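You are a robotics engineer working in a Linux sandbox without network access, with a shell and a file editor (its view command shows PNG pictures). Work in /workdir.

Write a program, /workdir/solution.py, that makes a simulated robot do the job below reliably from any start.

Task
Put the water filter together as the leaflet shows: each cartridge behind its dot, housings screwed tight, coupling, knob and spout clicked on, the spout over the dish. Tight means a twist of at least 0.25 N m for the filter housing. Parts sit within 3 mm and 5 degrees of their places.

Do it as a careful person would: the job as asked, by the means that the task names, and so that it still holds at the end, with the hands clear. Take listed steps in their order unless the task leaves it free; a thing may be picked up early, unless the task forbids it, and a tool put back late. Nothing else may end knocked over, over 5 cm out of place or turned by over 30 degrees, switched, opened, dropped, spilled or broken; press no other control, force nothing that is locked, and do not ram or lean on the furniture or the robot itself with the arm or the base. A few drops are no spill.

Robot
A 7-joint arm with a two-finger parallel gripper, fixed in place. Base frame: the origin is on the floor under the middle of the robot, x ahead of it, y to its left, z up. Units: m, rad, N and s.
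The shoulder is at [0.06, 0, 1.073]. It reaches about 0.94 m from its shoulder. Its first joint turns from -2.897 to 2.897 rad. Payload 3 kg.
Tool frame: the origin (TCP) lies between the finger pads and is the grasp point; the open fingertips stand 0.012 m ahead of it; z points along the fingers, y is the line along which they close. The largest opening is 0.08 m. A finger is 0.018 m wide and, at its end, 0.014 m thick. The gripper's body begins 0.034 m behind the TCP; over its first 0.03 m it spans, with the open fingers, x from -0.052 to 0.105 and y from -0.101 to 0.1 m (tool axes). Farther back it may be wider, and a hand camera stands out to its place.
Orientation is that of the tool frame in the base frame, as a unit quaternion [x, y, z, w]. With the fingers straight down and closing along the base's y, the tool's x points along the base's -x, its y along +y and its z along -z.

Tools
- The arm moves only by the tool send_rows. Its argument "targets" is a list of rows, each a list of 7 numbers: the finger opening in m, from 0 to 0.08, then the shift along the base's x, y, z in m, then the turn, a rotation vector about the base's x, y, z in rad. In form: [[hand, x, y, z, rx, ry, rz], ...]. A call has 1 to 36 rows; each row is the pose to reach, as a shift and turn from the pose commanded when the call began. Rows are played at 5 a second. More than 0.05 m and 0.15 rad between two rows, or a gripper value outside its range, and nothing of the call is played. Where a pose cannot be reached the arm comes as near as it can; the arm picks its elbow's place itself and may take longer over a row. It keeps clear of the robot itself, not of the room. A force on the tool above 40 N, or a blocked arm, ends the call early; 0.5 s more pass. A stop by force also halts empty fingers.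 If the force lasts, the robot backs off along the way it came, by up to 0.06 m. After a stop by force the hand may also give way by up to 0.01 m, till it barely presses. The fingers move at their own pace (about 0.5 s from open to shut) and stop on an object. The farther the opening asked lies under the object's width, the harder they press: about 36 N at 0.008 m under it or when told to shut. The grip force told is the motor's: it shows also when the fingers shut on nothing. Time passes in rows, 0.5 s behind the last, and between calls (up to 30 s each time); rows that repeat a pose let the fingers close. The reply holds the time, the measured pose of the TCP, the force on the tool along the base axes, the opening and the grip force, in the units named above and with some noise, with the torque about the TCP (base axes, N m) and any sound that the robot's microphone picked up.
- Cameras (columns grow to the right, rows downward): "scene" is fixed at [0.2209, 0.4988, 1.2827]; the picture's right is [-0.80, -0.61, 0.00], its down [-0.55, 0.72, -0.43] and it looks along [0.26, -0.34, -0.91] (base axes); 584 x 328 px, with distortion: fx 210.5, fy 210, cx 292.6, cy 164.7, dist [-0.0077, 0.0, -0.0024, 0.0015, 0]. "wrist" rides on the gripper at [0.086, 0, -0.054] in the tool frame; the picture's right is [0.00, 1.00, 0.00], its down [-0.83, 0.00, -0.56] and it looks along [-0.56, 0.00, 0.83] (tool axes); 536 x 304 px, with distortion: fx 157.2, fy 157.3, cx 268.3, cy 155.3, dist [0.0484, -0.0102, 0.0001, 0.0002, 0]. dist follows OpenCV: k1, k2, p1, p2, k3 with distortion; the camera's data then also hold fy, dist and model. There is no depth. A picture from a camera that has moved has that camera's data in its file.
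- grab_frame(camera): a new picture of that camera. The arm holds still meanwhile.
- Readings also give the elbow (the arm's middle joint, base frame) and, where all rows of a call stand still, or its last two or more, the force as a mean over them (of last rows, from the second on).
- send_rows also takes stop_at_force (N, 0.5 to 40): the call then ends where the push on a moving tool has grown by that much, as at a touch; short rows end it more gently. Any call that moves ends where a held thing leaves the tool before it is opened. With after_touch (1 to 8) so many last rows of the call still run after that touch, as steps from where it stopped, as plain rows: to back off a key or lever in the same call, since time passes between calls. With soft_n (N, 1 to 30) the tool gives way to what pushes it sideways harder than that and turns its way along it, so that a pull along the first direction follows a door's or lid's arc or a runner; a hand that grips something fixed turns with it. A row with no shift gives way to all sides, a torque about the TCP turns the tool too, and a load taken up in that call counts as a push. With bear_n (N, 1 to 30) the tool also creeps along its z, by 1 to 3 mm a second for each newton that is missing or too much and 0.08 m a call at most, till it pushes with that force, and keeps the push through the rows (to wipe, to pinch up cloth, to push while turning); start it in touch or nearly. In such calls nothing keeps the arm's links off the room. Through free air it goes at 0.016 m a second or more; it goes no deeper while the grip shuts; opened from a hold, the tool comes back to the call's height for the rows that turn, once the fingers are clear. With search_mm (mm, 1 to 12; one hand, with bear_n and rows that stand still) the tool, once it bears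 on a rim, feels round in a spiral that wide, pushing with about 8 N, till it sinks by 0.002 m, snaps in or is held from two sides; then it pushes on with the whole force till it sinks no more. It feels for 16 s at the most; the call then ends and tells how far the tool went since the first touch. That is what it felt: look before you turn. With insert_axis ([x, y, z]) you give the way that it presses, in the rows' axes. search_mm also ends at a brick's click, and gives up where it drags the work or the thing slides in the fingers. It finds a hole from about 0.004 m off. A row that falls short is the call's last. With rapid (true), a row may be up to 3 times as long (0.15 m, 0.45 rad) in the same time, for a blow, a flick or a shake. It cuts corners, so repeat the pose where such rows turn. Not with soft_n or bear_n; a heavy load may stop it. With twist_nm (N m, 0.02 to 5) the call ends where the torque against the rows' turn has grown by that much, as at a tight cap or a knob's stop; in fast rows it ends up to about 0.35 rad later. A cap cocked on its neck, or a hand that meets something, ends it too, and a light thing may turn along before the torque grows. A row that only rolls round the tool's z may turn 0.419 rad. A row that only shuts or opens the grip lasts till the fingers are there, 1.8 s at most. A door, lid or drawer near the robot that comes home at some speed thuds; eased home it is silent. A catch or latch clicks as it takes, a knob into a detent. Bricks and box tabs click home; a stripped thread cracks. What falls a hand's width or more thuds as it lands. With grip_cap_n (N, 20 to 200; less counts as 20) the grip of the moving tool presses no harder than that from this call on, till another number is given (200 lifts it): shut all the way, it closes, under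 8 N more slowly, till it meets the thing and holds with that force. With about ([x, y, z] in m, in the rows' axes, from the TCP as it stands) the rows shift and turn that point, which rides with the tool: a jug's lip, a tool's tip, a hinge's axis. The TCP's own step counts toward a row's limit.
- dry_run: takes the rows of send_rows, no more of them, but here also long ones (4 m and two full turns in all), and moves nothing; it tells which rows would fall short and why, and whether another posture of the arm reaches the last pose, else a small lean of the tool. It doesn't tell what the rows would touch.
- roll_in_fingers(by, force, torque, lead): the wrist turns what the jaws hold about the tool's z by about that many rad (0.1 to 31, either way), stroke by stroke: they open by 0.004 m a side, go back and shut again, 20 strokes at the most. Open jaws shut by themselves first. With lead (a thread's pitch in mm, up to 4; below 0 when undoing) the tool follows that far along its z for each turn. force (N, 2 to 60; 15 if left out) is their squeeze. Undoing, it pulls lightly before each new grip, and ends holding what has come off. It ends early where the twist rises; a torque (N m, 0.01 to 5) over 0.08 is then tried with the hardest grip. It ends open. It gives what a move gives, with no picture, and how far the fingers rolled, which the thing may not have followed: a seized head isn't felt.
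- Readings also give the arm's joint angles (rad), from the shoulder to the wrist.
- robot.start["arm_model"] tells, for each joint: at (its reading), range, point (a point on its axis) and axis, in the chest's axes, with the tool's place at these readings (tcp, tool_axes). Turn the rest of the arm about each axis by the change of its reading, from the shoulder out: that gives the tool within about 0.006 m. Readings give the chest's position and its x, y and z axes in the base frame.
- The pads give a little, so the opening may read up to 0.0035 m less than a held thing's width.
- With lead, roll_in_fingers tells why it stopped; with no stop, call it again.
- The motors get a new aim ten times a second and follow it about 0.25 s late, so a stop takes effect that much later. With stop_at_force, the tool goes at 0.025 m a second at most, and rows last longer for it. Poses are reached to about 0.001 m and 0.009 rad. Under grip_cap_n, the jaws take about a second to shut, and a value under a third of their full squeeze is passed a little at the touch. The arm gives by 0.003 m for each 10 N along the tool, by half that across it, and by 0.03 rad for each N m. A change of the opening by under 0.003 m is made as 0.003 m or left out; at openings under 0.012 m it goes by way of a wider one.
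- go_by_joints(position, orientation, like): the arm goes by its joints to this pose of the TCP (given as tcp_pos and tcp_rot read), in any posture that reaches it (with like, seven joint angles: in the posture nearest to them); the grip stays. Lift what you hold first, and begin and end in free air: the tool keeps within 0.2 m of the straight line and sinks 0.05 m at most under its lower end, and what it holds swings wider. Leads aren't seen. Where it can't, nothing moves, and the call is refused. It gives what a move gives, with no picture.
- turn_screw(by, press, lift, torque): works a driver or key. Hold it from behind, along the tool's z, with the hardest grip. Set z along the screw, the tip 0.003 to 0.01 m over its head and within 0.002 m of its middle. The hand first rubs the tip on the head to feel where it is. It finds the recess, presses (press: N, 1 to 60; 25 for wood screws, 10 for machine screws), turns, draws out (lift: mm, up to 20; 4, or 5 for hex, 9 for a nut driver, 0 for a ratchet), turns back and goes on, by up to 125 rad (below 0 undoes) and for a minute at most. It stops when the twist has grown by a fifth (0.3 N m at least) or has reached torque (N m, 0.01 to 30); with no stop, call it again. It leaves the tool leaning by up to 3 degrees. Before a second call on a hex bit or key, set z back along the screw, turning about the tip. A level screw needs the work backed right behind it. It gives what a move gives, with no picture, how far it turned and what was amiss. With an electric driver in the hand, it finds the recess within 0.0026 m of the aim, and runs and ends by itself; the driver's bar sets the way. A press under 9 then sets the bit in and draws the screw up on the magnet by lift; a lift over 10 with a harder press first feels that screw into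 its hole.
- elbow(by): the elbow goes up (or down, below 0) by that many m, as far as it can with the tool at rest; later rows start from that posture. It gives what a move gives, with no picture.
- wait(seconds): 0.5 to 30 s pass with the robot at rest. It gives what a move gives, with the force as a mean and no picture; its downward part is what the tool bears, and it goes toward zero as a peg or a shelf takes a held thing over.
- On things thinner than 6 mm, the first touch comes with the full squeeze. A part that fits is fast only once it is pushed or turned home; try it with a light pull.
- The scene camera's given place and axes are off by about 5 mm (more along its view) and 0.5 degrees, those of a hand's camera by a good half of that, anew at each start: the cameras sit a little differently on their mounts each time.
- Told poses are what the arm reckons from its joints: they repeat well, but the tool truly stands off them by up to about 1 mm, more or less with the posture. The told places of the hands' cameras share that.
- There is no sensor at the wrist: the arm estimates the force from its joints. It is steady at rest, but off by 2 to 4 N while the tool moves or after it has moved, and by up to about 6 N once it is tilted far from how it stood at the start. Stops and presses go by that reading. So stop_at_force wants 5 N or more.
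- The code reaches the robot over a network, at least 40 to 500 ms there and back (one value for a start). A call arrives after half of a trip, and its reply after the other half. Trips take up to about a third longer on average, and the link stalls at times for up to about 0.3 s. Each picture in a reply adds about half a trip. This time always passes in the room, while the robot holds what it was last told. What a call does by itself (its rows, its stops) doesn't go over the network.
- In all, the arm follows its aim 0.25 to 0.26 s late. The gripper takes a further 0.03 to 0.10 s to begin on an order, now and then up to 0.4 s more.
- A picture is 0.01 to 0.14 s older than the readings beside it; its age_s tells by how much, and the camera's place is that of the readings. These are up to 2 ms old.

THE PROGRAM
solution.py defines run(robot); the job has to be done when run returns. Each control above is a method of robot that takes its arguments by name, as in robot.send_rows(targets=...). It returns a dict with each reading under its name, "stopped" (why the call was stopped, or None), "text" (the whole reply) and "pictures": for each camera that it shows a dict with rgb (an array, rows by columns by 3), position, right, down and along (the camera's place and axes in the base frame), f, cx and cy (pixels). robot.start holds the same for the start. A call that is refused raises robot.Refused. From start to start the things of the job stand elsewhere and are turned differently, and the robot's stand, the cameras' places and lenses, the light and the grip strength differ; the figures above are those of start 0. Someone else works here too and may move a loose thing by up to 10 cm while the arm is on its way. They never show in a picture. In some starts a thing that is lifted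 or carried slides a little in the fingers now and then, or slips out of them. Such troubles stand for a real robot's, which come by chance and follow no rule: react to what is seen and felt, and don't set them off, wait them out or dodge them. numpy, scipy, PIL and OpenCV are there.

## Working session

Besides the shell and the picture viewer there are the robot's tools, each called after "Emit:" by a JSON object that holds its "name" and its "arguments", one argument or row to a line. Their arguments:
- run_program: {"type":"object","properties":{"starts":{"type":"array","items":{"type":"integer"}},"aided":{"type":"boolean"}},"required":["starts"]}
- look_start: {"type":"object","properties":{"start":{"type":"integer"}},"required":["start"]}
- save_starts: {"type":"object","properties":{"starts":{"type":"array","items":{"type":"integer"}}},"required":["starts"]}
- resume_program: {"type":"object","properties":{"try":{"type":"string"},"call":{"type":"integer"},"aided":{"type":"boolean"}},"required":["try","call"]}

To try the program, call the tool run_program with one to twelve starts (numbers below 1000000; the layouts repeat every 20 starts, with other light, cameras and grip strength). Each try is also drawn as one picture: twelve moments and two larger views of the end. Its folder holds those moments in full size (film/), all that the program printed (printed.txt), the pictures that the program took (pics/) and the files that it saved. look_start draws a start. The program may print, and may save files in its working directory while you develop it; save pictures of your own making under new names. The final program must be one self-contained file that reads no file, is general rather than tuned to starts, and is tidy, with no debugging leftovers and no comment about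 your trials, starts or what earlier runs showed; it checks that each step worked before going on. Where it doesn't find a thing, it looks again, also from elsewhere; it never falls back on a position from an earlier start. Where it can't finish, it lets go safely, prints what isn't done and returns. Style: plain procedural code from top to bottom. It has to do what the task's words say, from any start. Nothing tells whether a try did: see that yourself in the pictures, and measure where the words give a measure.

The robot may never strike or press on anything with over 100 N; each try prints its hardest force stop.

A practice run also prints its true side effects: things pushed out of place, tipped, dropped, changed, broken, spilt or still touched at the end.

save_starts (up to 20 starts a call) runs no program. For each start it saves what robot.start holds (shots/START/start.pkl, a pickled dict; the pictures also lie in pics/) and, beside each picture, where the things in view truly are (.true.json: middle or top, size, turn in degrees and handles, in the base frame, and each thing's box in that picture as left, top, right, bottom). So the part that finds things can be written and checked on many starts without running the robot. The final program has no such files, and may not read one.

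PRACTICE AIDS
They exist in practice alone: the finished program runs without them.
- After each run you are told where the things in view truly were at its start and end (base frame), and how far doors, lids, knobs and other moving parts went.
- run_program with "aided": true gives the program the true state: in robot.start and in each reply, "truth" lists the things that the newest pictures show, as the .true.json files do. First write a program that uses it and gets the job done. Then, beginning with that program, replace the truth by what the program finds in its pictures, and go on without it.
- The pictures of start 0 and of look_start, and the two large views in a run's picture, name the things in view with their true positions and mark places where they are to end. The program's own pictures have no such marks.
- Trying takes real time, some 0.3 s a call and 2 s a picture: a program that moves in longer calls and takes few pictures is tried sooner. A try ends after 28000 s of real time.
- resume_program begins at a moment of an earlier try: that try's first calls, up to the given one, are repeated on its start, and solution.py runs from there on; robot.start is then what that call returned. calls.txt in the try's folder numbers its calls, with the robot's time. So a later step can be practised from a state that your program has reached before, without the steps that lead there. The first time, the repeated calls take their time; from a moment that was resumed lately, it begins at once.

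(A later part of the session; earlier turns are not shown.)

View /workdir/v/c.png

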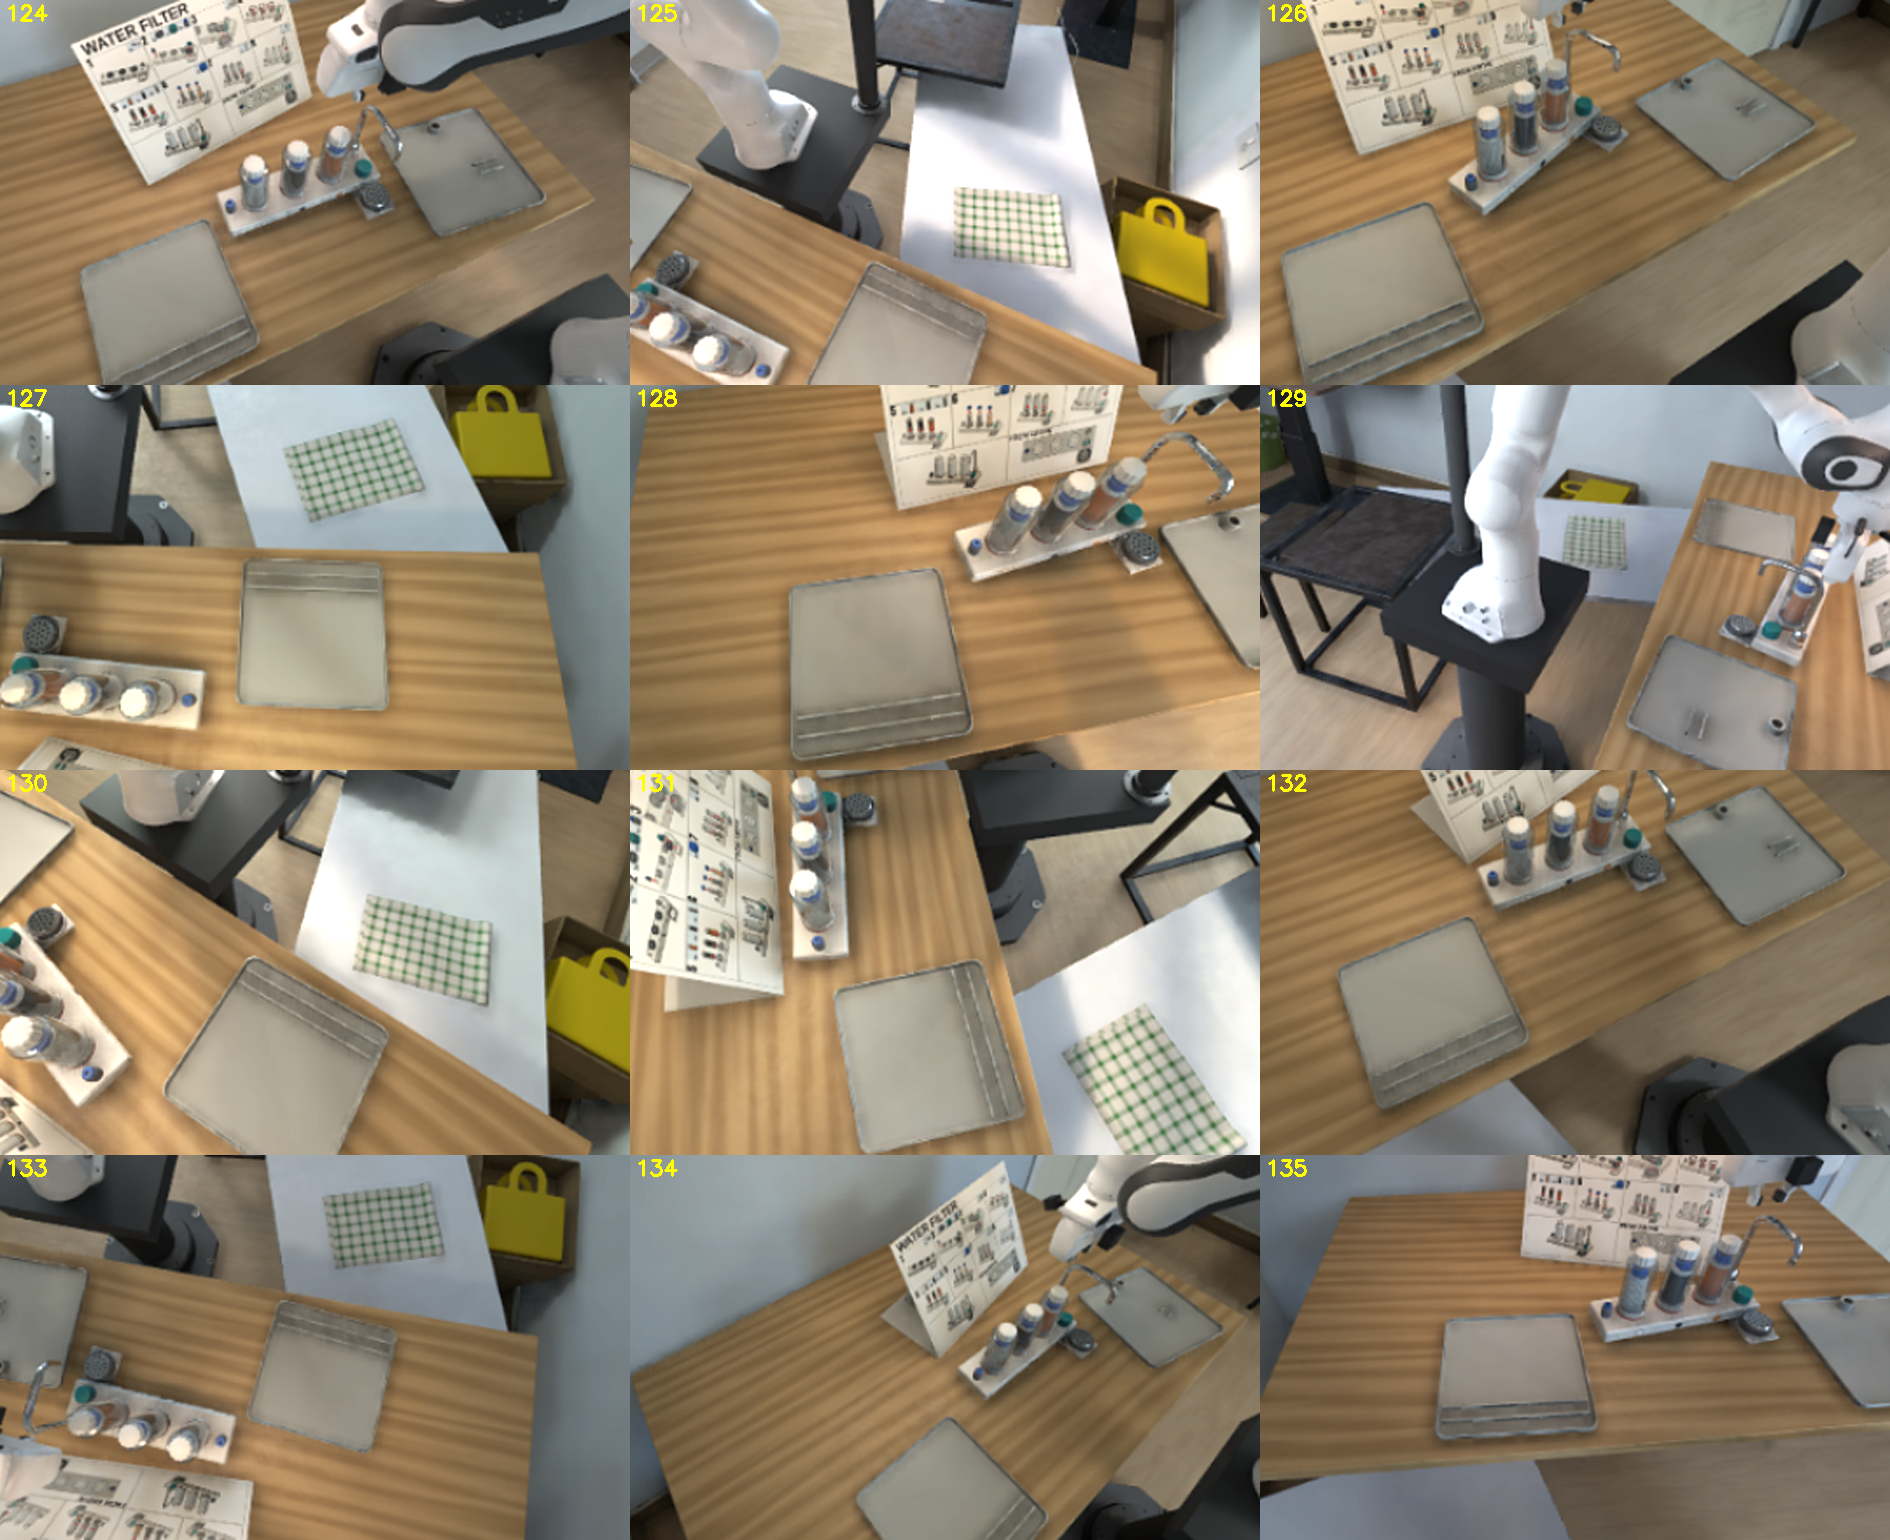

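View /workdir/v/d.png

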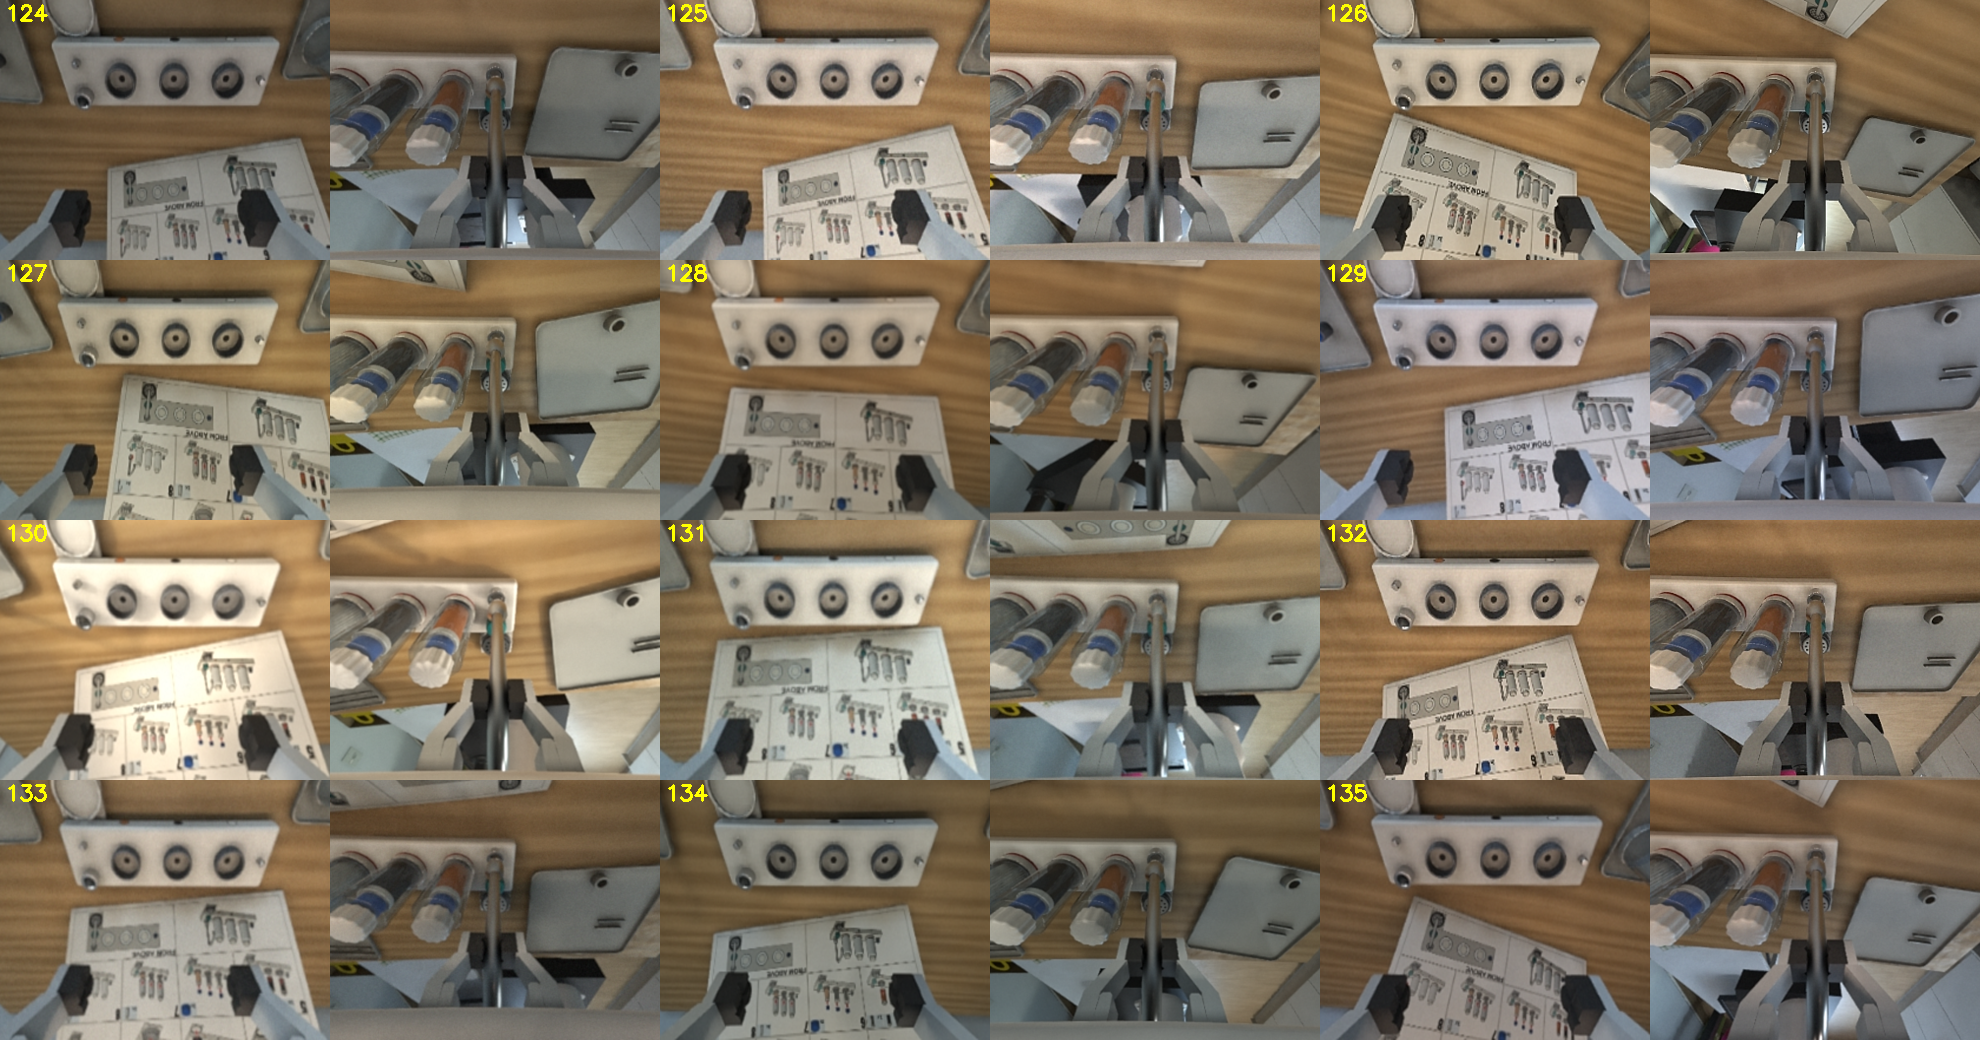

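```bash
cd /workdir && cmp solution.py runs/044_start124/solution.py && echo "identical to the tried file" && grep -n "#" solution.py | cut -c1-170; echo ---; grep -n -i -E "\bopen\(|pickle|np\.load|imread|imwrite|truth|debug|trial|earlier run|start [0-9]|sleep|TODO" solution.py; echo ---; grep -n "print(" solution.py
```

```text
identical to the tried file
16:# ---------------------------------------------------------------- geometry
48:# ---------------------------------------------------------------- the arm's kinematics and room to move
59:# A wall cupboard may hang over the back of the table: this far behind the trays, the arm stays under this height.
210:# ---------------------------------------------------------------- what the things look like (mm, from the middle of the foot)
211:# A tube is (x, y, foot, top, outer radius, inner radius, rounding of the top, edges that show); the letters stand for
212:# the outer and inner rims of the top (t, i) and of the foot (b, u), and the sides (s). A wire is (points, radius);
213:# a box is (low corner, high corner).
260:# Spots that have a telling colour.
275:# How the parts are laid out on their trays: where to look first.
284:# What tells the trays and the base from afar: the height of a level, and colours at spots on it.
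407:# ---------------------------------------------------------------- pictures
636:# ---------------------------------------------------------------- finding things from afar
716:# ---------------------------------------------------------------- moving
956:# ---------------------------------------------------------------- keeping track of the things
962:# The likeness below which a thing doesn't count as seen.
1182:# ---------------------------------------------------------------- finding a part that has fallen
1184:# The tilts (rad) in which a part may come to rest.
1371:# ---------------------------------------------------------------- taking a part
1373:# For each kind (mm): the height of the grip over its foot, its width there, the opening for taking and for leaving it,
1374:# how high it is held over its seat before it goes in, its top, and the push (N) that seats it.
1383:# Where a lying part can be gripped, the best first (mm): how far from its foot, and its width there.
1388:# From this cost on, the hand comes too near to something.
1808:# ---------------------------------------------------------------- fitting a part
---
---
2167:            print(f"{name}: {trouble}")
2207:            print(f"Trouble: {trouble}")
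2217:        print("Nothing is done: the things weren't found.")
2228:    print("Not done: " + ", ".join(missing) if missing else "The water filter is put together.")
```

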